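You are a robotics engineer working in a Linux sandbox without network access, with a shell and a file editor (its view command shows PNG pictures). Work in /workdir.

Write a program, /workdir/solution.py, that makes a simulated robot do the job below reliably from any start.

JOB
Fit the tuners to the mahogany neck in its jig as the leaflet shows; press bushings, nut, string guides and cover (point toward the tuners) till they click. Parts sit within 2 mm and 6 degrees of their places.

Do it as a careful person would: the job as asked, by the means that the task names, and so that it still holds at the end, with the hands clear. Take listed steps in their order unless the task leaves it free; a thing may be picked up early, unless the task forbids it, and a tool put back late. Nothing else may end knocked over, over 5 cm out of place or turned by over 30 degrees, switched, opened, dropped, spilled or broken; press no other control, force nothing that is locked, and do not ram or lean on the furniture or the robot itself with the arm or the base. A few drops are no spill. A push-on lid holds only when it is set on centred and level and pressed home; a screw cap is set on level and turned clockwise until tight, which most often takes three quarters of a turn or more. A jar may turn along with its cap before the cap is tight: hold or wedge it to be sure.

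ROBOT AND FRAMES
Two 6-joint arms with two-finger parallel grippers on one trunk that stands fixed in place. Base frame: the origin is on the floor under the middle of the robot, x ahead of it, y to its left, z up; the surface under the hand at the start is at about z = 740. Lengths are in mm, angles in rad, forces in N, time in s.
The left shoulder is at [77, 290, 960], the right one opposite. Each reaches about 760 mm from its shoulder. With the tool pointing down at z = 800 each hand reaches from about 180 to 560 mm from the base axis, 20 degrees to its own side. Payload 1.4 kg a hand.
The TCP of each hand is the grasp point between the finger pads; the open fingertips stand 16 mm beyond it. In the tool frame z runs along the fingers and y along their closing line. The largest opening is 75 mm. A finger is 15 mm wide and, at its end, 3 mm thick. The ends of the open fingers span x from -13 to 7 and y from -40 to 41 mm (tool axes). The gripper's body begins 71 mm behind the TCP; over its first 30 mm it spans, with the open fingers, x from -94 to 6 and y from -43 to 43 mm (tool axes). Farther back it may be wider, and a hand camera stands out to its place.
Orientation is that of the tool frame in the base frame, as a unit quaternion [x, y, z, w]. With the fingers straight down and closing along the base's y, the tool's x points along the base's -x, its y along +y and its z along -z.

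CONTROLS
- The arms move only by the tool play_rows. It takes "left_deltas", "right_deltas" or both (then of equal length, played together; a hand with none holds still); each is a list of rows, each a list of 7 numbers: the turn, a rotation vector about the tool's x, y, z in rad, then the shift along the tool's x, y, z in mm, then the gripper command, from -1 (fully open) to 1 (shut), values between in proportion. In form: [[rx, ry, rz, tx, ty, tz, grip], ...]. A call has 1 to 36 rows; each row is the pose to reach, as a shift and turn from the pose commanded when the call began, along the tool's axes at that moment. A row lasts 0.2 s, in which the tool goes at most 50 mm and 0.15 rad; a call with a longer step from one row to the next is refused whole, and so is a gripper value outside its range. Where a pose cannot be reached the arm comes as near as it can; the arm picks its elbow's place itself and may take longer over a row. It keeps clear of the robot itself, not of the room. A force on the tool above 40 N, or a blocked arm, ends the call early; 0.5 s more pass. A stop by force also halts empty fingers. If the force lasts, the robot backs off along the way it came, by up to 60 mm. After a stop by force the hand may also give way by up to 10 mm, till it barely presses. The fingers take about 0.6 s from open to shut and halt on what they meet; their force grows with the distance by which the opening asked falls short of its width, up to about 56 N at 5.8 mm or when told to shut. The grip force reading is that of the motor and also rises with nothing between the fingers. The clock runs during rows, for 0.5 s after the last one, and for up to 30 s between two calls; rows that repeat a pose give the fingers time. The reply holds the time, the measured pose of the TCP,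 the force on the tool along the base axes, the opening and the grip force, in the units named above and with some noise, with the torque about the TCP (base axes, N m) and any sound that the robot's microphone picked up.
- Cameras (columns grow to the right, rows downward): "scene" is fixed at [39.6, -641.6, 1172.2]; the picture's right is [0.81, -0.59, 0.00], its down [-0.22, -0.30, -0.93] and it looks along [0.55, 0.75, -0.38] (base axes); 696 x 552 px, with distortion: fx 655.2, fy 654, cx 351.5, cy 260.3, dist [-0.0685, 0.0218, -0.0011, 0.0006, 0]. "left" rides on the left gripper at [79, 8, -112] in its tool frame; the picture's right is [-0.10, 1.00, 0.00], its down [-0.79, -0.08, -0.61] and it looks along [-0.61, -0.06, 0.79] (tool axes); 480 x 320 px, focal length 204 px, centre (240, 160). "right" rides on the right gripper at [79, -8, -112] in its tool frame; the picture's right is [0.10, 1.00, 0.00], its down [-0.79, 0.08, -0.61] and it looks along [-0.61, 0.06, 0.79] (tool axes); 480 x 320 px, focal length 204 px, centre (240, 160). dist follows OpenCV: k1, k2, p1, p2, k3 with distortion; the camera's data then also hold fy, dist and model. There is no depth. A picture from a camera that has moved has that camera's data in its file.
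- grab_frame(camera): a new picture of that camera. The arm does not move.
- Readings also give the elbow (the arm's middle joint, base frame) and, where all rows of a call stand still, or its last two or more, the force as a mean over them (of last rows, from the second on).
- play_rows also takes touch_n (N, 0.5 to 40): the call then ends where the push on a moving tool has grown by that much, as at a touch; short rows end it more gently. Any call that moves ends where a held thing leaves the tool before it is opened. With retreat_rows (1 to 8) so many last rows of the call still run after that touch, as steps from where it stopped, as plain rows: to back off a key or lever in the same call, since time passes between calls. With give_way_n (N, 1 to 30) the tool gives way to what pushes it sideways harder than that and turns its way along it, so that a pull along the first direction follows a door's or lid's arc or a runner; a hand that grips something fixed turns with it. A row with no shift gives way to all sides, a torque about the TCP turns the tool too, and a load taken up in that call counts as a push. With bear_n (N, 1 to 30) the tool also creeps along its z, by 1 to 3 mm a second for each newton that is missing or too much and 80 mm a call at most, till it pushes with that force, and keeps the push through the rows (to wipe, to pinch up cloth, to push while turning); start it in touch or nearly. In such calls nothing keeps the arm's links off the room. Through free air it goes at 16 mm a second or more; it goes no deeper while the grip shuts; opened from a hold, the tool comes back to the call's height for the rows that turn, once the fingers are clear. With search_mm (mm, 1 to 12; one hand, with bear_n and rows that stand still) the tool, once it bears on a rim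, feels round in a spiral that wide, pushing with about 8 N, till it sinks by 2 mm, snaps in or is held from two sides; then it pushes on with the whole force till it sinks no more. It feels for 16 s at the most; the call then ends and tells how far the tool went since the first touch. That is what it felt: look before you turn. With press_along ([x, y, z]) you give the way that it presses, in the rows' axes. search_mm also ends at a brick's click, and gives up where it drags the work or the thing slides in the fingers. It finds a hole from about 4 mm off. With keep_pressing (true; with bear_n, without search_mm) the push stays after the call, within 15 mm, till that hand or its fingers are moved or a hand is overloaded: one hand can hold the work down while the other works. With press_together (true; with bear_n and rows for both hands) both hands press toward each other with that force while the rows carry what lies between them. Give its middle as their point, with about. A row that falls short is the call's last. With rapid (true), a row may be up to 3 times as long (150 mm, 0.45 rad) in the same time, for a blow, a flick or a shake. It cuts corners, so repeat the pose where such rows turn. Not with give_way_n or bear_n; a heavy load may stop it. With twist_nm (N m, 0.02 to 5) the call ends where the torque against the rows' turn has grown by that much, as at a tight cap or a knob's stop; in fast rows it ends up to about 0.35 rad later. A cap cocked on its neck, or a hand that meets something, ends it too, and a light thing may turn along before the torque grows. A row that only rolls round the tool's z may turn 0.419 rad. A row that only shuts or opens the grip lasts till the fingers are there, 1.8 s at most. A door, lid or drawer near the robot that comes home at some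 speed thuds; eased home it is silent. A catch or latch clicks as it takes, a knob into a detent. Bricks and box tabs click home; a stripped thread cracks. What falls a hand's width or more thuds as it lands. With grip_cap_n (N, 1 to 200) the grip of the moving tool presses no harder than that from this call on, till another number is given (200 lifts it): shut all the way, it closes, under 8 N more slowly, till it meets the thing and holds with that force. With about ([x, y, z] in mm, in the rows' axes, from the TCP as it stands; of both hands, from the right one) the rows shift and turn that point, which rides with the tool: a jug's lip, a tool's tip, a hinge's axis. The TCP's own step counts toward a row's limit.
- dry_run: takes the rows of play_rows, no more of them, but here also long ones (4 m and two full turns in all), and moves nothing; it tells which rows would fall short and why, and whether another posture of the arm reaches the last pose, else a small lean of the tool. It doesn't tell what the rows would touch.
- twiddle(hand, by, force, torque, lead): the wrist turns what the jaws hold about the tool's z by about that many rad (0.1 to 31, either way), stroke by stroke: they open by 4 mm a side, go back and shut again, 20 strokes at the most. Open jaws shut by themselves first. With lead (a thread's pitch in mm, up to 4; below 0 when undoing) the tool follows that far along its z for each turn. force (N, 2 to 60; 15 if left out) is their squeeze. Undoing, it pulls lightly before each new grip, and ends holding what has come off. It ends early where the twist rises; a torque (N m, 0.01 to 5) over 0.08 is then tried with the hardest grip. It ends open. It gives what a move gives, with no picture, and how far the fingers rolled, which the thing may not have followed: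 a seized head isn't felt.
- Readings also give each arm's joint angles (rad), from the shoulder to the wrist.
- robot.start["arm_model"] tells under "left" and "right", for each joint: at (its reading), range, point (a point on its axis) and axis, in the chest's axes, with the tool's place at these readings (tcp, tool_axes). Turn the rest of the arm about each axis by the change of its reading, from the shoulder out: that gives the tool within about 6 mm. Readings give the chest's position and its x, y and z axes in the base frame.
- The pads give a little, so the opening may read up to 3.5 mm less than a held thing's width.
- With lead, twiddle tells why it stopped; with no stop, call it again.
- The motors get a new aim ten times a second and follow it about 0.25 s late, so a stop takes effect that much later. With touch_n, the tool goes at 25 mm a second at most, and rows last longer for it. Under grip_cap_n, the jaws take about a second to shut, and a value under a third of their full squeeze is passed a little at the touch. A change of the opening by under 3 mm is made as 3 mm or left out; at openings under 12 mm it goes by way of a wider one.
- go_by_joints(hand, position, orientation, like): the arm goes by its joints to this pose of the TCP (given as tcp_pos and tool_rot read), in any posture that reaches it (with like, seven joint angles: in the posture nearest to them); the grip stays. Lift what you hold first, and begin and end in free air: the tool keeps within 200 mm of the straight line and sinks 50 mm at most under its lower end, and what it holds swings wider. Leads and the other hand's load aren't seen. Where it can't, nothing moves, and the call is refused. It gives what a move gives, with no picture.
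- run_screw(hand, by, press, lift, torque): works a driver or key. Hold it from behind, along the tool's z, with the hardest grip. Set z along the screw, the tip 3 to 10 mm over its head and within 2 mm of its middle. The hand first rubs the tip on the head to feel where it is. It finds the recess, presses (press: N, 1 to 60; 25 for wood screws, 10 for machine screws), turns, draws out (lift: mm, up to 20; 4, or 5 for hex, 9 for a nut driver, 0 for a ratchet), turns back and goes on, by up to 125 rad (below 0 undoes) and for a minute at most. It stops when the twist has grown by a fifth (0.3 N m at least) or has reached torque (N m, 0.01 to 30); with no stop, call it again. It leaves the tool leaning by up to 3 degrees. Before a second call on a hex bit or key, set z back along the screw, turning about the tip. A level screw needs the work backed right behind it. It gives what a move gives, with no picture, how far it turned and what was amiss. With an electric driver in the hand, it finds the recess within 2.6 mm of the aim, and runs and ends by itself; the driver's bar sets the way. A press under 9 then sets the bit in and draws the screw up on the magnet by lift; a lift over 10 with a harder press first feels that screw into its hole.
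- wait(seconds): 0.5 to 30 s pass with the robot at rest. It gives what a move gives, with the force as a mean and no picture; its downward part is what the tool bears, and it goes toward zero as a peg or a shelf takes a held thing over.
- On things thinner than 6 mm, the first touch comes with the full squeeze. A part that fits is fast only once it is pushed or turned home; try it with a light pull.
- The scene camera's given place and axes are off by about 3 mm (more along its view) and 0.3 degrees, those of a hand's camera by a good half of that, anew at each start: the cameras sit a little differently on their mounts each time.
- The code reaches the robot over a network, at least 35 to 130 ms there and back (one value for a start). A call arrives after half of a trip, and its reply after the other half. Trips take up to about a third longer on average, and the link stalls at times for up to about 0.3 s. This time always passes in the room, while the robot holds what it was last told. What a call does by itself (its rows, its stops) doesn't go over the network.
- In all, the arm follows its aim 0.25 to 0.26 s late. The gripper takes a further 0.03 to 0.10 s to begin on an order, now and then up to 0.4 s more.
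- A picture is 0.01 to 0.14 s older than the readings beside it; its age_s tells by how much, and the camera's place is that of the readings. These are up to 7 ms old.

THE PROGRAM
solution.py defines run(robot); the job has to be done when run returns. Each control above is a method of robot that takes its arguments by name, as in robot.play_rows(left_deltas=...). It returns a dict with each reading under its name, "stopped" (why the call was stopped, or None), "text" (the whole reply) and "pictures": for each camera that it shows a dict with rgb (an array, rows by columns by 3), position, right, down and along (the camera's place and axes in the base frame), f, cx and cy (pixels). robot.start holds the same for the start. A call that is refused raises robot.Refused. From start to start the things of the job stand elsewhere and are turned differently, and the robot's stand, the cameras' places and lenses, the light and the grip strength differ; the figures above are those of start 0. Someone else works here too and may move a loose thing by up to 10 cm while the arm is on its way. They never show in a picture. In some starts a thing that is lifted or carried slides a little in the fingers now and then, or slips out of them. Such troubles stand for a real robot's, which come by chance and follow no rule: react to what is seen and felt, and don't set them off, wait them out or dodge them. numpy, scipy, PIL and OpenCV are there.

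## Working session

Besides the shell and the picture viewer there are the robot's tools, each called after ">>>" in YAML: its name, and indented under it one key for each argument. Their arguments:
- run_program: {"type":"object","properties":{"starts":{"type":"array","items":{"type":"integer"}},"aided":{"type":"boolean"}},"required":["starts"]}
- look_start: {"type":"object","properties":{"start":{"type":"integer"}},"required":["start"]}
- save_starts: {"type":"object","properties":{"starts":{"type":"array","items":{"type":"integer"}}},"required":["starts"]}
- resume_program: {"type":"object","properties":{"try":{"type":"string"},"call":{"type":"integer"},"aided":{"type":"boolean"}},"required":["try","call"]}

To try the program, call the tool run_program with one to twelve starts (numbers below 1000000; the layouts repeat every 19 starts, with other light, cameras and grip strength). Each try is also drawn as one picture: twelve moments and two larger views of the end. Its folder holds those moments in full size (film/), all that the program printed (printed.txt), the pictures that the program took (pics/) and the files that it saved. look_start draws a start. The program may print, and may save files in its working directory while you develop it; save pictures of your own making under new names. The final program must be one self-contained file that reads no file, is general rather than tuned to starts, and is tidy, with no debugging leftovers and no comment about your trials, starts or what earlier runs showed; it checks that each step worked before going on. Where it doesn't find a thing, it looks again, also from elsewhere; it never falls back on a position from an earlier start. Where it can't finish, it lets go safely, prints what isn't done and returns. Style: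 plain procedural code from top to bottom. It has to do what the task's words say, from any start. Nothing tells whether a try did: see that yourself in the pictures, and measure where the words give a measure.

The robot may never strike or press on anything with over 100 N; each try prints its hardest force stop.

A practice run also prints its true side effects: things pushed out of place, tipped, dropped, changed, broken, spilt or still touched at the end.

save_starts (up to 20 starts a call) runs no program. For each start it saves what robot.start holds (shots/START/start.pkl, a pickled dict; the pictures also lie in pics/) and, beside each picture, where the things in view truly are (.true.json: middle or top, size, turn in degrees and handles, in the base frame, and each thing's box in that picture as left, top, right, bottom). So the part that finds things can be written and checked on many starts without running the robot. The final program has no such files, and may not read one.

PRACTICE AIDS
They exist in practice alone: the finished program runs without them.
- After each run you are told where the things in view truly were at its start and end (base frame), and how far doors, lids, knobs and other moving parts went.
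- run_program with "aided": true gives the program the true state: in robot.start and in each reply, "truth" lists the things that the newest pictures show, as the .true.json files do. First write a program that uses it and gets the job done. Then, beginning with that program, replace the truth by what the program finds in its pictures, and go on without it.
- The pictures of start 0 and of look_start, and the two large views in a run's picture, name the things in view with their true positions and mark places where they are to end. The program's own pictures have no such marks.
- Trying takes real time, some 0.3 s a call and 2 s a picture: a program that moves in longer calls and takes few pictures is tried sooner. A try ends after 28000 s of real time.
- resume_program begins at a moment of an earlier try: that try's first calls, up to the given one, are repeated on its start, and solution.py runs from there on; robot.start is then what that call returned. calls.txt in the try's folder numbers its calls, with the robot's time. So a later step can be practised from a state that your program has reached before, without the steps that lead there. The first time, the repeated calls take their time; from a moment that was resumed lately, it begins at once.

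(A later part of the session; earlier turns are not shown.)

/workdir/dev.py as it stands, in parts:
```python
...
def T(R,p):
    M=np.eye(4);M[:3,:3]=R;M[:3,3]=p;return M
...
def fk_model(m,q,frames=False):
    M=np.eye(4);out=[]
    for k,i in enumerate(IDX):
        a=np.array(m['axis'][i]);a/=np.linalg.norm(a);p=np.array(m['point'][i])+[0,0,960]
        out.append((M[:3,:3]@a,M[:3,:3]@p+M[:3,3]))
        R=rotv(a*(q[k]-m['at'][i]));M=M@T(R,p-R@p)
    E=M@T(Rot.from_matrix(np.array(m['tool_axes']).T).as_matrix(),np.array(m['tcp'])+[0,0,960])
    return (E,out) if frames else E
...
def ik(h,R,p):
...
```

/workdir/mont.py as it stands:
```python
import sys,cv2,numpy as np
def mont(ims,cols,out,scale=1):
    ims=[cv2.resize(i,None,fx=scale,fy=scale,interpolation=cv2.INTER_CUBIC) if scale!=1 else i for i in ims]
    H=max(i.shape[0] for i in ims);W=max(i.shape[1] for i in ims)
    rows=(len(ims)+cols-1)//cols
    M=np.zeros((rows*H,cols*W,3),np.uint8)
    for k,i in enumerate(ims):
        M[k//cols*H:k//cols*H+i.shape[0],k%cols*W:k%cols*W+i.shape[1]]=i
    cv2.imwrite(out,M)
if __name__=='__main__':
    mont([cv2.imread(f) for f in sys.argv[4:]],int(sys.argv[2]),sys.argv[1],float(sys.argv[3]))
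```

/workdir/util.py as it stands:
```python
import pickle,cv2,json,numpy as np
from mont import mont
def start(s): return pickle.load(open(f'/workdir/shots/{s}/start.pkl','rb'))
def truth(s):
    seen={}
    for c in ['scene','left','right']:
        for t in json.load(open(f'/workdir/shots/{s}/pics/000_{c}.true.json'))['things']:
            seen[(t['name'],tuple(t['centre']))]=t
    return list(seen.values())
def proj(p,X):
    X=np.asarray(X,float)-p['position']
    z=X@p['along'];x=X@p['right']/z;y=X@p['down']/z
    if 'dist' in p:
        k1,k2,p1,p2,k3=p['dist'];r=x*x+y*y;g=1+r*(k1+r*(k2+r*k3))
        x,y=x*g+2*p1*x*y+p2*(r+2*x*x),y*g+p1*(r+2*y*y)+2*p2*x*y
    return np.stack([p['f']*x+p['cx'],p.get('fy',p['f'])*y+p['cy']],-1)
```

View /workdir/v/a.png

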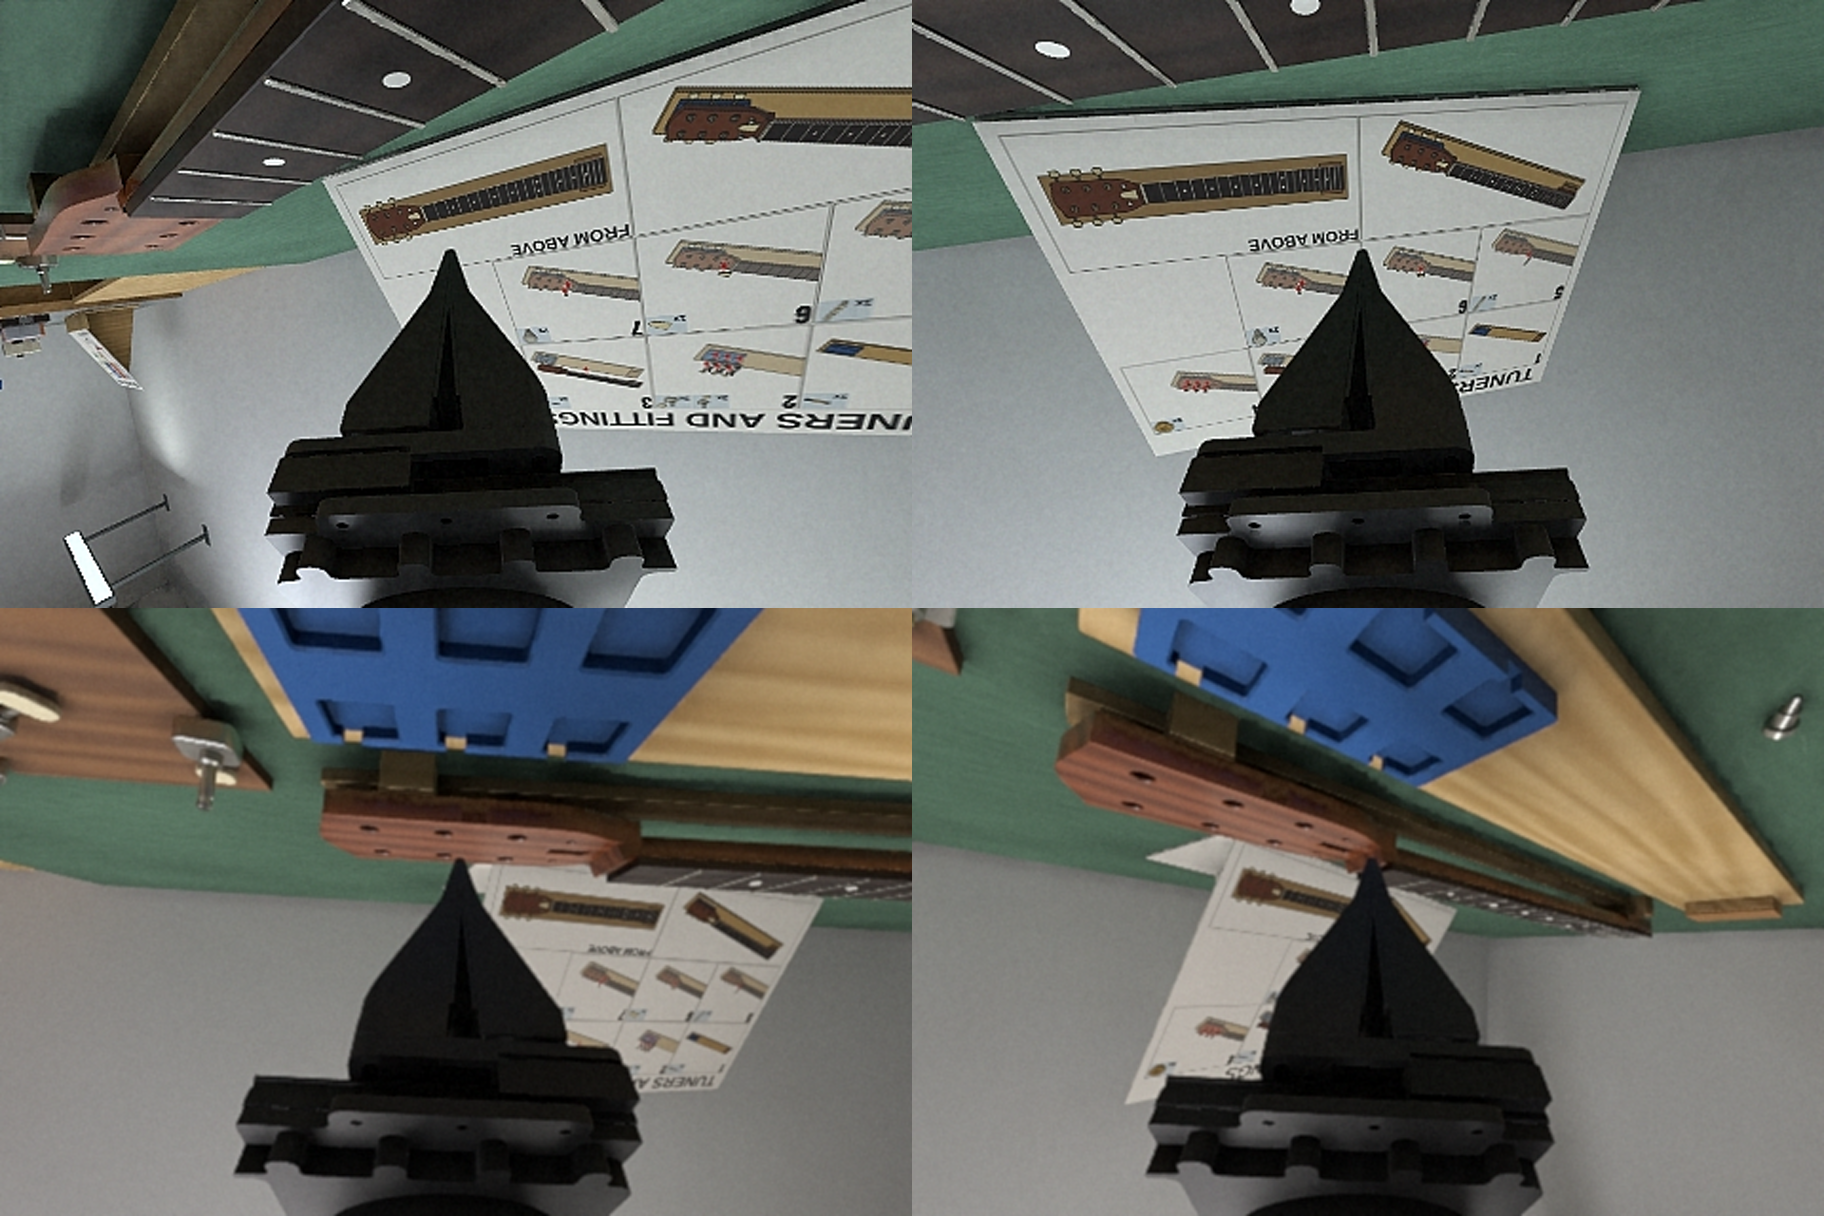

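View /workdir/v/b.png

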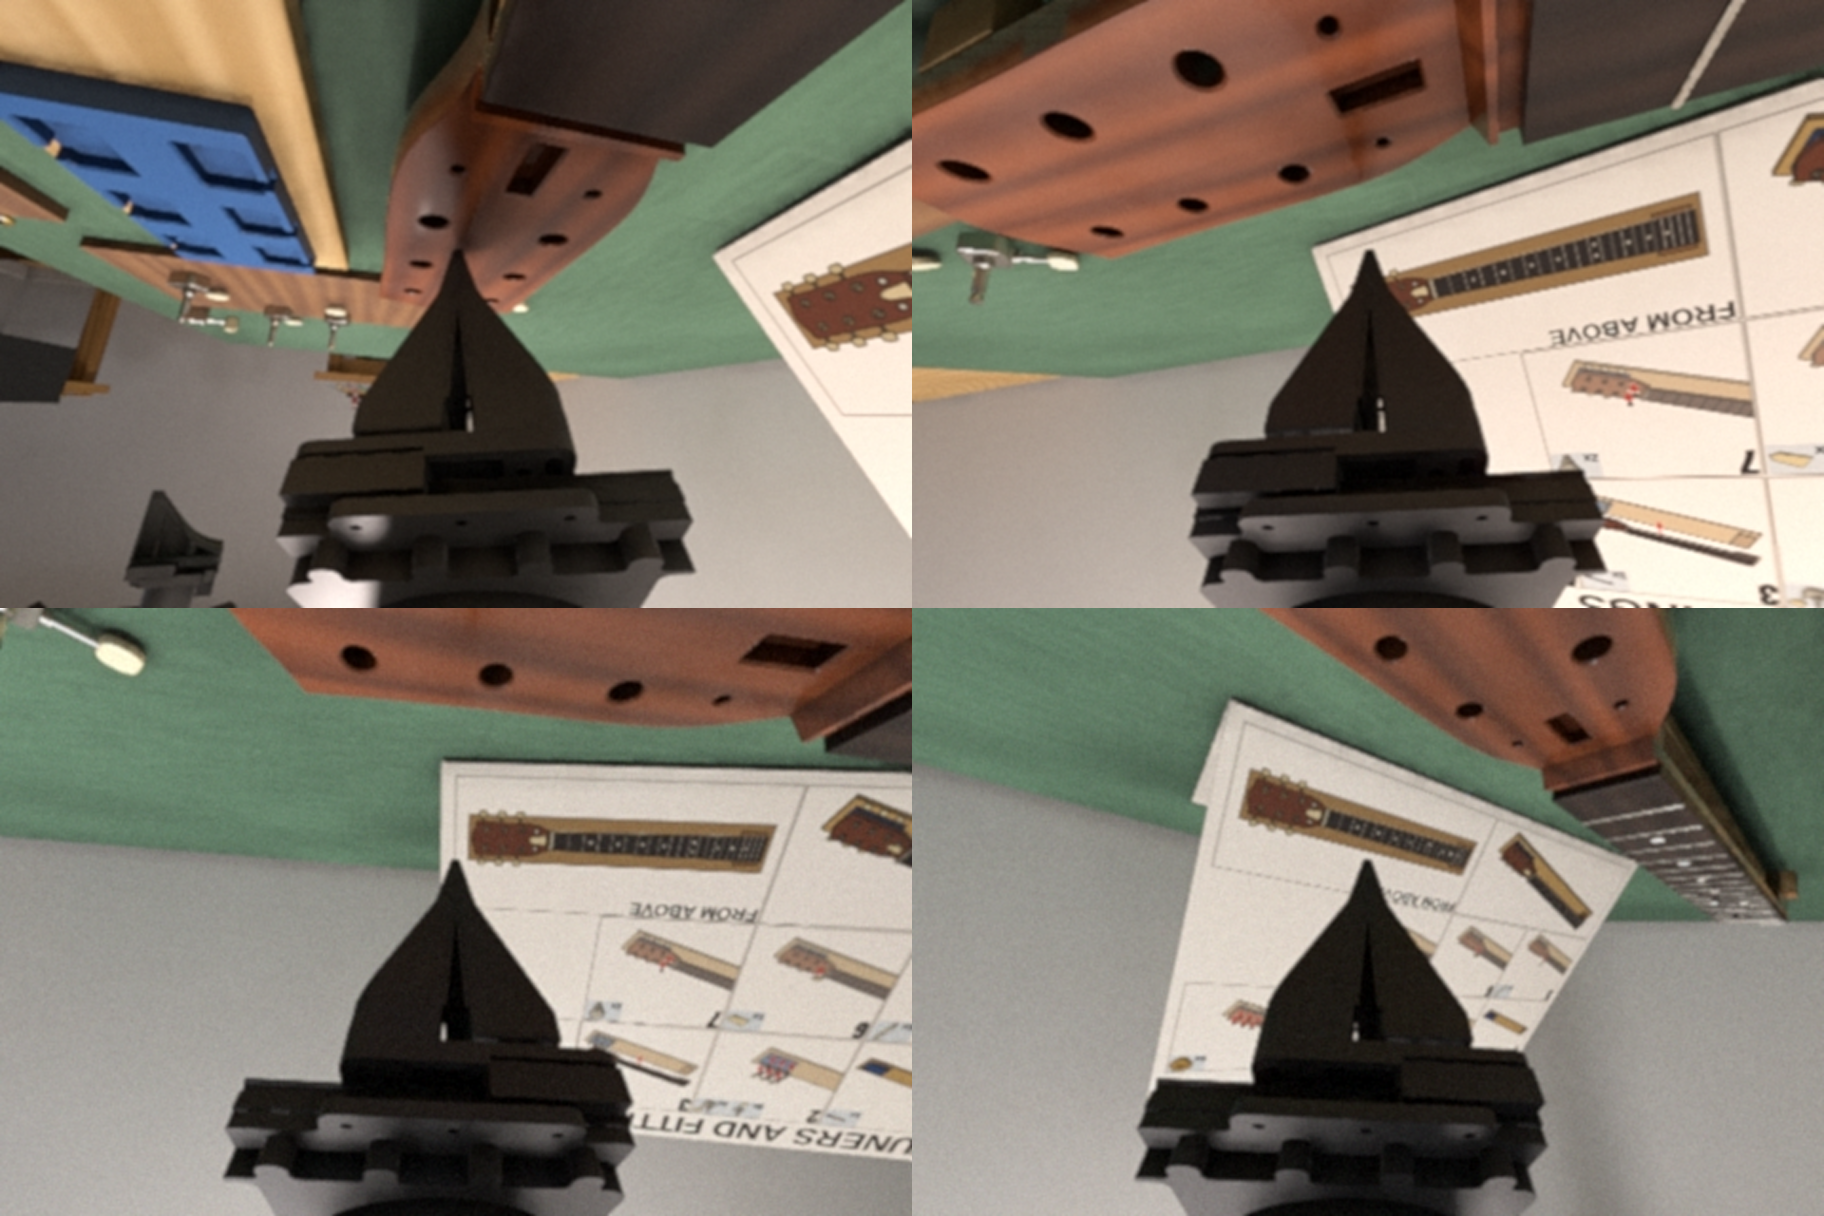

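```bash
cd /workdir; cat ba2.py ba3.py km.py | head -150
```

```text
from ba1 import *
from scipy.sparse import lil_matrix
names=list(G0)
def geo(g): return {n:list(g[5*k:5*k+5]) for k,n in enumerate(names)}
def place(P,C,y):
    # y: origin x,y,yaw, strip dx,dy,dyaw, board dx,dy,dyaw
    P=P.copy()
    for n,d in (('strip',y[3:6]),('board',y[6:9])):
        m=C==n;c=np.array([G0[n][0],G0[n][1],0]);P[m]=(P[m]-c)@rotv([0,0,d[2]]).T+c+[d[0],d[1],0]
    return P@rotv([0,0,y[2]]).T+[y[0],y[1],0]
if __name__=='__main__':
  g0=np.concatenate([G0[n] for n in names]).astype(float)
  S=list(range(19));pics=[start(s)['pictures']['scene'] for s in S]
  Y=[]
  P,N,Dr,C=samples(G0)
  Ls=[(balance(p['rgb']),p['rgb'].astype(np.float32)) for p in pics]
  for s,p,(l,lin) in zip(S,pics,Ls):
    n=[t for t in truth(s) if 'neck' in t['name']][0]['centre']
    a,b,v=classes(l);jig=cv2.GaussianBlur(((a>.28)&(b<-.05)&(v>.15)).astype(np.float32),(0,0),1);br=((a>.42)&(v<.15)).astype(np.float32)
    best=[]
    gx,gy=np.meshgrid(np.linspace(-1,1,9),np.linspace(-1,1,41))
    def pts(nm): G=G0[nm];return np.c_[G[0]+G[2]*gx.ravel()*.97,G[1]+G[3]*gy.ravel()*.99,gx.ravel()*0+750]
    A=pts('jig');B=np.vstack([pts('strip'),pts('board')])
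    for dx in range(-170,-90,3):
      for dy in range(-290,-200,3):
        o=np.array([n[0]+dx,n[1]+dy,0]);sc=0
        for im,X in((jig,A),(br,B)):
            uv=pr(cam_of(p),X+o,p)[0].astype(np.float32);sc+=cv2.remap(im,uv[None,:,0],uv[None,:,1],1).mean()
        best.append((sc,o[0],o[1]))
    Y.append([*max(best)[1:],0,0,0,0,0,0,0]+[0]*6)
  x=np.r_[g0,np.ravel(Y)]
  for rng in (9,7,5,4,2.5,2):
    P,N,Dr,C=samples(geo(x));obs=[]
    for k,p in enumerate(pics):
        y=x[25+15*k:40+15*k];obs.append(measure(*Ls[k],upd(cam_of(p),y[9:]),place(P,C,y),N,Dr,C,rng,p))
    Wt={}
    def res(x,upw=False):
        P=samples(geo(x))[0];out=[(x[:25]-g0)/np.array([10,10,10,10,5, .01,.01,10,10,5, 10,10,10,10,.01, 10,10,10,10,.01, 10,10,10,10,10])]
        for k,p in enumerate(pics):
            y=x[25+15*k:40+15*k];i,q,n,_=obs[k]
            e=((pr(upd(cam_of(p),y[9:]),place(P[i],C[i],y),p)[0]-q)*n).sum(1)/max(rng/4,.4)
            
            if upw: Wt[k]=1/np.sqrt(1+e*e)
            out+=[e*Wt[k]*.5,(y[:2]-Y[k][:2])/10,y[3:9]/[5,5,.02,5,5,.02],y[9:12]/.003,y[12:]/2]
        return np.concatenate(out)
    J=lil_matrix((len(res(x,True)),len(x)),dtype=int);J[:,:25]=1;r0=25
    for k in range(len(S)): m=len(obs[k][0])+14;J[r0:r0+m,25+15*k:40+15*k]=1;r0+=m
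    for it in range(6):
        from scipy.optimize._numdiff import approx_derivative
        res(x,True);Jm=approx_derivative(res,x,sparsity=J.tocsr(),abs_step=1e-4,method='2-point');r=res(x)
        x=x-np.linalg.solve((Jm.T@Jm).toarray()+1e-6*np.eye(len(x)),Jm.T@r)
  for n,v in geo(x).items(): print(n,np.array(v))
  for k in S:
    y=x[25+15*k:40+15*k].copy();y[[2,5,8,9,10,11]]*=57.3
    n=[t for t in truth(k) if 'neck' in t['name']][0]['centre']
    print(k,len(obs[k][0]),np.round(y[:9],1),np.round(np.array(n[:2])-y[:2]))
  pickle.dump(x,open('ba2.pkl','wb'))
  ims=[]
  for k in [0,5,11,9]:
    p=pics[k];y=x[25+15*k:40+15*k];im=p['rgb'][:,:,::-1].copy();P=samples(geo(x))[0]
    for u,v in pr(upd(cam_of(p),y[9:]),place(P,C,y),p)[0]: cv2.circle(im,(int(u+.5),int(v+.5)),0,(0,0,255),-1)
    for u,v in obs[k][1]: cv2.circle(im,(int(u+.5),int(v+.5)),0,(255,255,0),-1)
    ims.append(im)
  mont(ims,2,'v/a.png')
from ba2 import *
from scipy.optimize._numdiff import approx_derivative
xs=pickle.load(open('ba2.pkl','rb'))
g0=np.concatenate([G0[n] for n in names]).astype(float)
S=[0,1,2,9];D={s:pickle.load(open(f'runs/004_start{s}/log.pkl','rb'))['log'] for s in S}
Y={s:xs[25+15*s:34+15*s]+[-1.3,-6.5,0,0,0,0,0,0,0] for s in S}
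g=g0.copy();X={}
P,N,Dr,C=samples(geo(g))
for s in S:
    prev=None
    for k,e in enumerate(D[s]):
        M0=cam_of(e['pic'])
        if k==0: X[s,k]=np.zeros(6);continue
        SS=(place(P,C,Y[s]),N,Dr,C)
        rs=[fit(e['pic']['rgb'],M0,SS)]
        if prev is not None and D[s][k-1]['cam']==e['cam']: rs.append(fit(e['pic']['rgb'],M0,SS,(16,10,6,3,2),M0@prev))
        rs=[r for r in rs if r]
        if not rs: continue
        r=max(rs,key=lambda r:(abs(r['e'])<1).sum());M=r['M']
        if (abs(r['e'])<1).sum()<60: continue
        prev=np.linalg.inv(M0)@M
        X[s,k]=np.r_[vec(M0[:3,:3].T@M[:3,:3]),M[:3,3]-M0[:3,3]]
for rng in (6,4,3,2,2):
    P,N,Dr,C=samples(geo(g));obs={}
    for (s,k),x in X.items():
        p=D[s][k]['pic'];obs[s,k]=measure(balance(p['rgb']),p['rgb'].astype(np.float32),upd(cam_of(p),x),place(P,C,Y[s]),N,Dr,C,rng,p)
    for it in range(3):
        n=25+9*len(S);H=np.zeros((n,n));b=np.zeros(n);back={}
        w=1/np.array([10,10,10,10,5, .01,.01,10,10,5, 10,10,10,.5,.01, 10,10,10,10,.01, 10,10,10,10,10]+[10,10,.02,5,5,.05,5,5,.05]*len(S))**2
        H+=np.diag(w);b+=w*np.r_[g-g0,np.concatenate([Y[s]*[0,0,1,1,1,1,1,1,1] for s in S])]
        Pg=[samples(geo(g+1e-3*np.eye(25)[j]))[0] for j in range(25)];P=samples(geo(g))[0];E=[];SD={}
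        for (s,k),x in X.items():
            p=D[s][k]['pic'];M0=cam_of(p);i,q,nn,tot=obs[s,k]
            f=lambda P,y,x:((pr(upd(M0,x),place(P[i],C[i],y),p)[0]-q)*nn).sum(1)
            e=f(P,Y[s],x);E.append(e)
            Ja=np.zeros((len(e),n));j0=25+9*S.index(s)
            for j in range(25): Ja[:,j]=(f(Pg[j],Y[s],x)-e)/1e-3
            for j in range(9): Ja[:,j0+j]=(f(P,Y[s]+1e-5*np.eye(9)[j],x)-e)/1e-5
            Jb=np.array([(f(P,Y[s],x+1e-5*np.eye(6)[j])-e)/1e-5 for j in range(6)]).T
            sg=max(rng/5,.3);W=.3/(sg*sg+e*e)
            pw=1/np.array([.003]*3+[2]*3 if k==0 else [.05]*3+[15]*3)**2
            Hb=Jb.T@(W[:,None]*Jb)+np.diag(pw);bb=Jb.T@(W*e)+pw*x;Hab=Ja.T@(W[:,None]*Jb);Hi=np.linalg.inv(Hb)
            H+=Ja.T@(W[:,None]*Ja)-Hab@Hi@Hab.T;b+=Ja.T@(W*e)-Hab@Hi@bb;back[s,k]=(Hi,Hab,bb);SD[s,k]=(Hb-np.diag(pw),(abs(e)<.7).sum(),tot)
        d=-np.linalg.solve(H,b);g+=d[:25]
        for j,s in enumerate(S): Y[s]=Y[s]+d[25+9*j:34+9*j]
        for key,(Hi,Hab,bb) in back.items(): X[key]=X[key]-Hi@(bb+Hab.T@d)
    print(rng,np.median(abs(np.concatenate(E))),len(np.concatenate(E)))
for n,v in geo(g).items(): print(n,np.array(v))
for s in S: print(s,Y[s]*[1,1,57.3,1,1,57.3,1,1,57.3],' '.join('%d'%(10*SD[k][1]/SD[k][2]) for k in SD if k[0]==s))
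pickle.dump((g,Y,X,SD),open('ba3.pkl','wb'))
from ba2 import *
g,Y,X,SD=pickle.load(open('ba3.pkl','rb'))
def data(s):
    d=pickle.load(open(f'runs/004_start{s}/log.pkl','rb'));out={'left':[],'right':[]}
    for k,e in enumerate(d['log']):
        if k==0 or (s,k) not in X: continue
        h=e['cam'];M0=cam_of(e['pic']);M=upd(M0,X[s,k]);r=e['read']
        Tr=T(Rot.from_quat(r[h+'_tool_rot']).as_matrix(),r[h+'_tcp_pos'])
        out[h].append(dict(q=np.array(r[h+'_joint angles'])[IDX],Tr=Tr,M0=M0,M=M,H=SD[s,k][0],n=SD[s,k][1],f=np.r_[r[h+'_ft_force'],r[h+'_moment']],m=d['start']['arm_model'][h]))
    return out
if __name__=='__main__':
  D={s:data(s) for s in [0,1,2,9]};pickle.dump(D,open('km.pkl','wb'))
  for s in D:
    for h,L in D[s].items():
        mo=np.array([np.linalg.inv(e['Tr'])@e['M0'] for e in L]);
        E=[]
        for e in L:
            sd=np.sqrt(np.diag(np.linalg.inv(e['H']+1e-6*np.eye(6))))
            if sd[3:].max()>1.0: continue
            Tt=e['M']@np.linalg.inv(e['M0'])@e['Tr']
            fk=fk_model(e['m'],e['q'])
            E.append(np.r_[e['q'],vec(Tt[:3,:3]@e['Tr'][:3,:3].T)*57.3,Tt[:3,3]-e['Tr'][:3,3],fk[:3,3]-e['Tr'][:3,3]])
        E=np.array(E);print(s,h,len(E),'mount',mo[:,:3,3].mean(0),mo[:,:3,3].std(0),'\n mean',E.mean(0)[6:],'\n sd',E.std(0)[6:])
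        if s==0 and h=='left': print(np.round(E[:16,:12],1))
```

```bash
cd /workdir; cat > t.py <<'E'
import pickle,numpy as np
from dev import *
for s in (0,9):
    D=pickle.load(open(f'runs/006_start{s}/fr.pkl','rb'))
    print(type(D),len(D))
    e=D[0] if isinstance(D,list) else D
    print(type(e), e.keys() if isinstance(e,dict) else [type(x) for x in e])
print(str(D[5])[:1500] if isinstance(D,list) else '')
E
python t.py; ls runs/006_start0
```

```text
<class 'list'> 258
<class 'tuple'> [<class 'str'>, <class 'numpy.ndarray'>, <class 'numpy.ndarray'>, <class 'numpy.ndarray'>, <class 'numpy.ndarray'>, <class 'numpy.ndarray'>, <class 'float'>]
<class 'list'> 258
<class 'tuple'> [<class 'str'>, <class 'numpy.ndarray'>, <class 'numpy.ndarray'>, <class 'numpy.ndarray'>, <class 'numpy.ndarray'>, <class 'numpy.ndarray'>, <class 'float'>]
('step', array([0.18, 0.31, 1.94, 0.92, 1.6 , 0.18]), array([0.17, 0.33, 1.93, 0.91, 1.59, 0.17]), array([[  -1.  ,   -0.  ,   -0.02,  333.8 ],
       [  -0.  ,    1.  ,   -0.03, -247.47],
       [   0.02,   -0.03,   -1.  ,  863.96],
       [   0.  ,    0.  ,    0.  ,    1.  ]]), array([[  -1.  ,   -0.  ,   -0.02,  337.  ],
       [  -0.  ,    1.  ,   -0.02, -246.9 ],
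       [   0.02,   -0.02,   -1.  ,  862.  ],
       [   0.  ,    0.  ,    0.  ,    1.  ]]), array([3.  , 0.1 , 0.6 , 0.03, 0.01, 0.05]), 9.6)
calls.txt
film
film.png
fr.pkl
pics
printed.txt
solution.py
```

```bash
cd /workdir; cat runs/006_start0/solution.py | head -50; cat > t.py <<'E'
import pickle,numpy as np
from dev import *
from util import start
np.set_printoptions(precision=3,suppress=True,linewidth=160)
for s in (0,9):
    D=pickle.load(open(f'runs/006_start{s}/fr.pkl','rb'));m=start(s)['arm_model']['right']
    Lg=[];Ta=[]
    for tag,qc,qm,Tc,Tm,f,t in D:
        E,ax=fk_model(m,qm,True);c=E[:3,3]
        J=np.array([np.r_[np.cross(a,c-p)/1000,a] for a,p in ax]).T
        Ta.append(J.T@f);Lg.append(ik('right',Tc[:3,:3],Tc[:3,3])-ik('right',Tm[:3,:3],Tm[:3,3]))
    Lg=np.array(Lg);Ta=np.array(Ta)
    for j in range(6):
        A=np.c_[Ta[:,j],np.ones(len(Ta))];x=np.linalg.lstsq(A,Lg[:,j],rcond=None)[0]
        print(s,j,'Kp',1/x[0],'off',x[1]*1e3,'res mrad',(Lg[:,j]-A@x).std()*1e3,'sd',Lg[:,j].std()*1e3,'range',np.percentile(Lg[:,j],[3,97])*1e3)
E
python t.py
```

```text
import sys; sys.path.insert(0,'/workdir')
from dev import *
def run(robot):
    D=Dev(robot);m=robot.start['arm_model'];out=[]
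    D.move('left',[250,480,980],Rdown(20))
    h='right'
    rng=np.random.default_rng(1)
    for p,a in (([350,-250,860],(0,0)),([560,-50,860],(25,25)),([680,-250,860],(10,35))):
        R=Rdown(*a)
        D.last=r=robot.go_by_joints(hand=h,position=p,orientation=list(Rot.from_matrix(R).as_quat()));print(D.extra(r))
        C=T(R,p);q0=ik(h,R,np.array(p,float))
        def go(q,tag,hold=0):
            nonlocal C
            E=fk_model(m[h],q);d=np.linalg.inv(C)@E
            r=D.rows(h,[[*vec(d[:3,:3]),*d[:3,3],-1]]*(1+hold));C=E
            Rm,pm=D.pose(h)
            out.append((tag,q.copy(),np.array(r[h+'_joint angles'])[IDX],E,T(Rm,pm),np.r_[r[h+'_ft_force'],r[h+'_moment']],r['time_s']))
        q=q0.copy();sg=np.array([1,1,-1,1,1,1])*np.array([1,-1,-1,1,1,1])
        for d,n in ((.005,14),(-.005,26),(.005,22)):
            for k in range(n): q=q+d*sg;go(q,'step')
            for k in range(3): go(q,'wait',4)
        for d in (-.04,.04,-.04,.02,.02):
            for k in range(2): q=q+d*sg;go(q,'big')
            go(q,'wait',4)
    print(robot.dry_run(right_deltas=[[0,0,0,0,0,-10,-1]])['text'])
    print(robot.dry_run(right_deltas=[[0,0,0,-400,0,-10,-1]]))
    pickle.dump(out,open('fr.pkl','wb'))
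0 0 Kp -218.6821654700881 off 0.7436866309323451 res mrad 4.067926807239781 sd 4.231098578449336 range [-6.367  6.257]
0 1 Kp 218.86602424852754 off -2.761637434293315 res mrad 10.19399169822869 sd 10.433130345200512 range [-18.359  16.778]
0 2 Kp -12618.305910221578 off -2.524510047288575 res mrad 16.173037329956937 sd 16.17316605564889 range [-31.948  34.021]
0 3 Kp -124.32779598870721 off 1.7032196752431756 res mrad 9.942124353032415 sd 11.599324139258508 range [-23.767  22.01 ]
0 4 Kp 58.08899480457918 off 1.099824189975505 res mrad 6.323453420439375 sd 6.495800922346195 range [-9.888  9.686]
0 5 Kp -10.113485664488033 off 0.8609753157690739 res mrad 5.538192083266334 sd 7.033734870422946 range [-10.627  10.95 ]
9 0 Kp -215.32936840459377 off 1.0980899337798364 res mrad 4.046078272847454 sd 4.237051545081342 range [-5.951  6.967]
9 1 Kp 216.92501906820178 off -2.9357695977889815 res mrad 11.124476118183273 sd 11.335752321538154 range [-19.012  15.65 ]
9 2 Kp -484.3374315941008 off -2.9952524960525664 res mrad 16.383624759726032 sd 16.465607665493447 range [-40.116  23.085]
9 3 Kp -156.1892169774078 off 1.0595002034081118 res mrad 9.809781452190832 sd 10.83227119949389 range [-16.502  22.704]
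9 4 Kp 53.12941639992648 off 1.457491501494492 res mrad 6.397253778271591 sd 6.622597558373416 range [-9.29  10.795]
9 5 Kp -11.790356572718702 off 0.9629545625261661 res mrad 5.334260373388766 sd 6.5533973535339465 range [-9.663 11.58 ]
```

```bash
cd /workdir; cat > t.py <<'E'
import pickle,numpy as np
from dev import *
from util import start
np.set_printoptions(precision=1,suppress=True,linewidth=200)
s=0
D=pickle.load(open(f'runs/006_start{s}/fr.pkl','rb'));m=start(s)['arm_model']['right']
q0=D[0][1]
for k,(tag,qc,qm,Tc,Tm,f,t) in enumerate(D[:86]):
    E,ax=fk_model(m,qm,True);c=E[:3,3]
    J=np.array([np.r_[np.cross(a,c-p)/1000,a] for a,p in ax]).T
    if k%2==0 or k>70: print(tag,(qc-q0)*1e3,(qc-qm)*1e3,np.round(J.T@f*100).astype(int),Tc[:3,3]-Tm[:3,3])
E
python t.py
```

```text
step [0. 0. 0. 0. 0. 0.] [ 0.  -0.7  7.6  0.7 -2.2  2. ] [-10 -11 -72 -60   2  -2] [-2.6 -0.  -1. ]
step [ 10. -10.  10.  10.  10.  10.] [  5.  -10.7   2.6   8.7   5.8  10. ] [ -5  -6 -89 -76   4  -4] [-2.1  0.5  2.5]
step [ 20. -20.  20.  20.  20.  20.] [ 5.  -9.7  3.6  6.7  3.8  6. ] [ 16  -8 -98 -85 -11   4] [-2.   0.4  2.5]
step [ 30. -30.  30.  30.  30.  30.] [ 4.  -9.7  2.6  6.7  8.8  6. ] [-31 -39 -78 -43  15  -8] [-1.9 -0.   2.2]
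step [ 40. -40.  40.  40.  40.  40.] [  2.  -10.7   5.6   2.7   8.8   7. ] [ -20  -18 -110  -88   13   -2] [-1.4 -0.9  1.8]
step [ 50. -50.  50.  50.  50.  50.] [ 3.  -8.7  7.6  3.7  7.8  2. ] [ -7 -14 -60 -45   1   0] [-2.7 -0.9  1.3]
step [ 60. -60.  60.  60.  60.  60.] [  1.  -12.7  12.6   1.7   1.8   5. ] [ -2 -14 -62 -49   1  -2] [-3.3 -0.5  1.2]
wait [ 65. -65.  65.  65.  65.  65.] [  3.  -10.7   6.6   8.7   6.8   6. ] [  1 -11 -53 -45   3   0] [-3.2 -1.1  2.2]
wait [ 65. -65.  65.  65.  65.  65.] [  1.  -10.7   6.6   8.7   6.8   6. ] [ 13  -7 -35 -28 -10   3] [-3.1 -1.1  2.2]
step [ 55. -55.  55.  55.  55.  55.] [-2.  -0.7 -3.4 -1.3  0.8 -2. ] [ 2 15 41 25 -3  4] [ 1.8 -0.4  0.6]
step [ 45. -45.  45.  45.  45.  45.] [ -5.    3.3  -1.4 -11.3  -9.2  -7. ] [-9 46 99 48  9 -3] [ 2.7  0.3 -1.2]
step [ 35. -35.  35.  35.  35.  35.] [-3.  10.3 -9.4 -9.3 -2.2 -3. ] [ 0 31 90 55  3 -3] [ 3.9  0.5 -1.5]
step [ 25. -25.  25.  25.  25.  25.] [ -4.    6.3  -2.4 -11.3  -6.2  -9. ] [ 40  27  51  30 -24   8] [ 2.9 -0.  -1.7]
step [ 15. -15.  15.  15.  15.  15.] [ -7.    7.3  -6.4  -8.3 -11.2  -9. ] [13 39 71 36 -5  2] [ 3.2  0.  -1.2]
step [ 5. -5.  5.  5.  5.  5.] [ -7.    8.3  -8.4  -3.3  -9.2 -14. ] [15 36 86 51 -7  3] [ 2.7 -0.6 -1. ]
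step [-5.  5. -5. -5. -5. -5.] [ -6.    6.3  -5.4 -11.3  -7.2  -8. ] [18 38 84 48 -9  2] [ 4.1 -0.1 -1.1]
step [-15.  15. -15. -15. -15. -15.] [ -6.    9.3 -10.4  -3.3  -5.2  -6. ] [19 25 87 63 -5  0] [ 3.9 -0.4 -0.5]
step [-25.  25. -25. -25. -25. -25.] [ -5.    7.3  -6.4  -6.3  -9.2 -11. ] [ -9  39 108  67   8  -1] [ 3.5  0.1 -0.6]
step [-35.  35. -35. -35. -35. -35.] [ -5.   12.3 -13.4  -2.3  -5.2 -10. ] [ 4 10 39 32  1  1] [ 3.7 -0.4 -0.9]
step [-45.  45. -45. -45. -45. -45.] [ -6.   11.3 -14.4  -2.3  -8.2  -8. ] [ 33  35  82  51 -20   8] [ 4.4 -0.3 -1. ]
step [-55.  55. -55. -55. -55. -55.] [ -6.    9.3 -10.4  -5.3 -11.2 -11. ] [ -2  27 120  89   4   0] [ 3.5 -0.1 -1.2]
step [-65.  65. -65. -65. -65. -65.] [  0.   16.3 -17.4  -5.3  -0.2  -7. ] [-4 13 67 56  2  2] [ 5.3  0.2 -1.3]
wait [-65.  65. -65. -65. -65. -65.] [  0.   14.3 -17.4  -5.3  -2.2  -7. ] [ 32  15  41  27 -18   2] [ 5.1  0.3 -1.4]
step [-60.  60. -60. -60. -60. -60.] [  1.    9.3 -10.4  -0.3   2.8  -2. ] [-19  25  65  40   8  -3] [ 1.9  0.3 -0.5]
step [-50.  50. -50. -50. -50. -50.] [ 6.  -0.7 -0.4  8.7  7.8  6. ] [-22 -14 -25 -14   9  -6] [-2.3  0.5  0.4]
step [-40.  40. -40. -40. -40. -40.] [ 1.  -8.7  6.6  6.7  3.8  9. ] [ 14 -31 -89 -60 -13   3] [-2.3  0.1  1.9]
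step [-30.  30. -30. -30. -30. -30.] [  5.  -11.7   5.6   5.7   7.8  11. ] [-40  16 -61 -67  23 -11] [-2.6  0.5  2.5]
step [-20.  20. -20. -20. -20. -20.] [ 7.  -4.7 -1.4 10.7 12.8 12. ] [-29 -37 -80 -45  13  -5] [-1.5 -0.   2.1]
step [-10.  10. -10. -10. -10. -10.] [ 3.  -9.7 -0.4  9.7  5.8  6. ] [ 11 -15 -62 -52  -9   1] [-1.7  0.2  3. ]
step [0. 0. 0. 0. 0. 0.] [  6.  -10.7   6.6   5.7   8.8   7. ] [ -13   -4 -100  -87    8   -7] [-2.4  0.4  2.2]
step [ 10. -10.  10.  10.  10.  10.] [  3.  -11.7   7.6   5.7   2.8   9. ] [  6  -6 -14  -8  -5  -1] [-2.5  0.5  2.2]
step [ 20. -20.  20.  20.  20.  20.] [ 3.  -7.7  5.6  6.7  3.8  6. ] [-14 -21 -62 -44   9  -1] [-2.6 -0.1  1.5]
step [ 30. -30.  30.  30.  30.  30.] [ 4.  -7.7  4.6  4.7  8.8  6. ] [-3 13 27 10  4 -7] [-2.  -0.4  1.6]
step [ 40. -40.  40.  40.  40.  40.] [ 6.  -8.7  5.6  7.7  8.8 11. ] [  1   0 -77 -70   0   4] [-2.9 -0.3  1.4]
wait [ 45. -45.  45.  45.  45.  45.] [ 5.  -8.7  5.6 -1.3  7.8  7. ] [ -3 -16 -87 -67   2  -2] [-1.  -0.1  1.5]
wait [ 45. -45.  45.  45.  45.  45.] [ 5.  -8.7  5.6 -1.3  7.8  7. ] [-17   1 -54 -51   9   0] [-0.8 -0.1  1.5]
big [ 5. -5.  5.  5.  5.  5.] [-7.  12.3 -9.4 -8.3 -7.2 -7. ] [ 3 21 65 44 -2  6] [ 4.  -0.7 -1.9]
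big [-35.  35. -35. -35. -35. -35.] [ -8.   10.3  -7.4  -9.3  -9.2 -14. ] [  7  54 148  99   0  -2] [ 3.7 -0.9 -1.6]
wait [-35.  35. -35. -35. -35. -35.] [ -7.   10.3  -6.4  -9.3  -9.2 -14. ] [-4 16 91 75  2  3] [ 3.5 -0.6 -1.7]
big [ 5. -5.  5.  5.  5.  5.] [  4.  -13.7   9.6   3.7   2.8   4. ] [ -4   5 -56 -56   0   0] [-3.   0.3  2.2]
big [ 45. -45.  45.  45.  45.  45.] [ 5.  -8.7  9.6  2.7  6.8  9. ] [ 11 -12 -64 -50  -8   7] [-3.1  0.2  0.7]
wait [ 45. -45.  45.  45.  45.  45.] [ 5.  -8.7  9.6  2.7  6.8  9. ] [  0 -35 -89 -53   1   0] [-3.   0.1  0.7]
big [ 5. -5.  5.  5.  5.  5.] [ -7.   10.3   0.6 -17.3  -6.2  -9. ] [-27  18  82  63  16   3] [ 3.1 -1.  -3.6]
big [-35.  35. -35. -35. -35. -35.] [ -5.    3.3   0.6 -16.3  -7.2 -10. ] [20 30 60 33 -9 11] [ 3.1 -0.4 -1.9]
wait [-35.  35. -35. -35. -35. -35.] [ -5.    3.3   0.6 -13.3  -4.2  -7. ] [-13  -1  39  35   6   3] [ 2.6 -0.8 -1.7]
big [-15.  15. -15. -15. -15. -15.] [  5.  -14.7  13.6   1.7   5.8   6. ] [ -8   9 -62 -65   8  -4] [-4.   0.2  1.4]
big [ 5. -5.  5.  5.  5.  5.] [  4.  -12.7  11.6   0.7   2.8  11. ] [  8 -29 -78 -49  -2  -2] [-3.2  0.5  1.5]
wait [ 5. -5.  5.  5.  5.  5.] [  4.  -12.7  11.6   0.7   2.8  11. ] [  3  -9 -57 -47   0  -5] [-3.1  0.4  1.6]
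big [ 25. -25.  25.  25.  25.  25.] [  8.  -12.7  10.6   1.7   5.8  10. ] [-20 -21 -57 -36  12  -4] [-2.7  1.3  1.6]
big [ 45. -45.  45.  45.  45.  45.] [  5.  -10.7   9.6   3.7   7.8   9. ] [-10  16  13  -4   7  -5] [-3.2  0.1  1.2]
wait [ 45. -45.  45.  45.  45.  45.] [  5.  -10.7   9.6   0.7   6.8   9. ] [-26 -20 -60 -40  13  -5] [-2.6  0.3  1. ]
```

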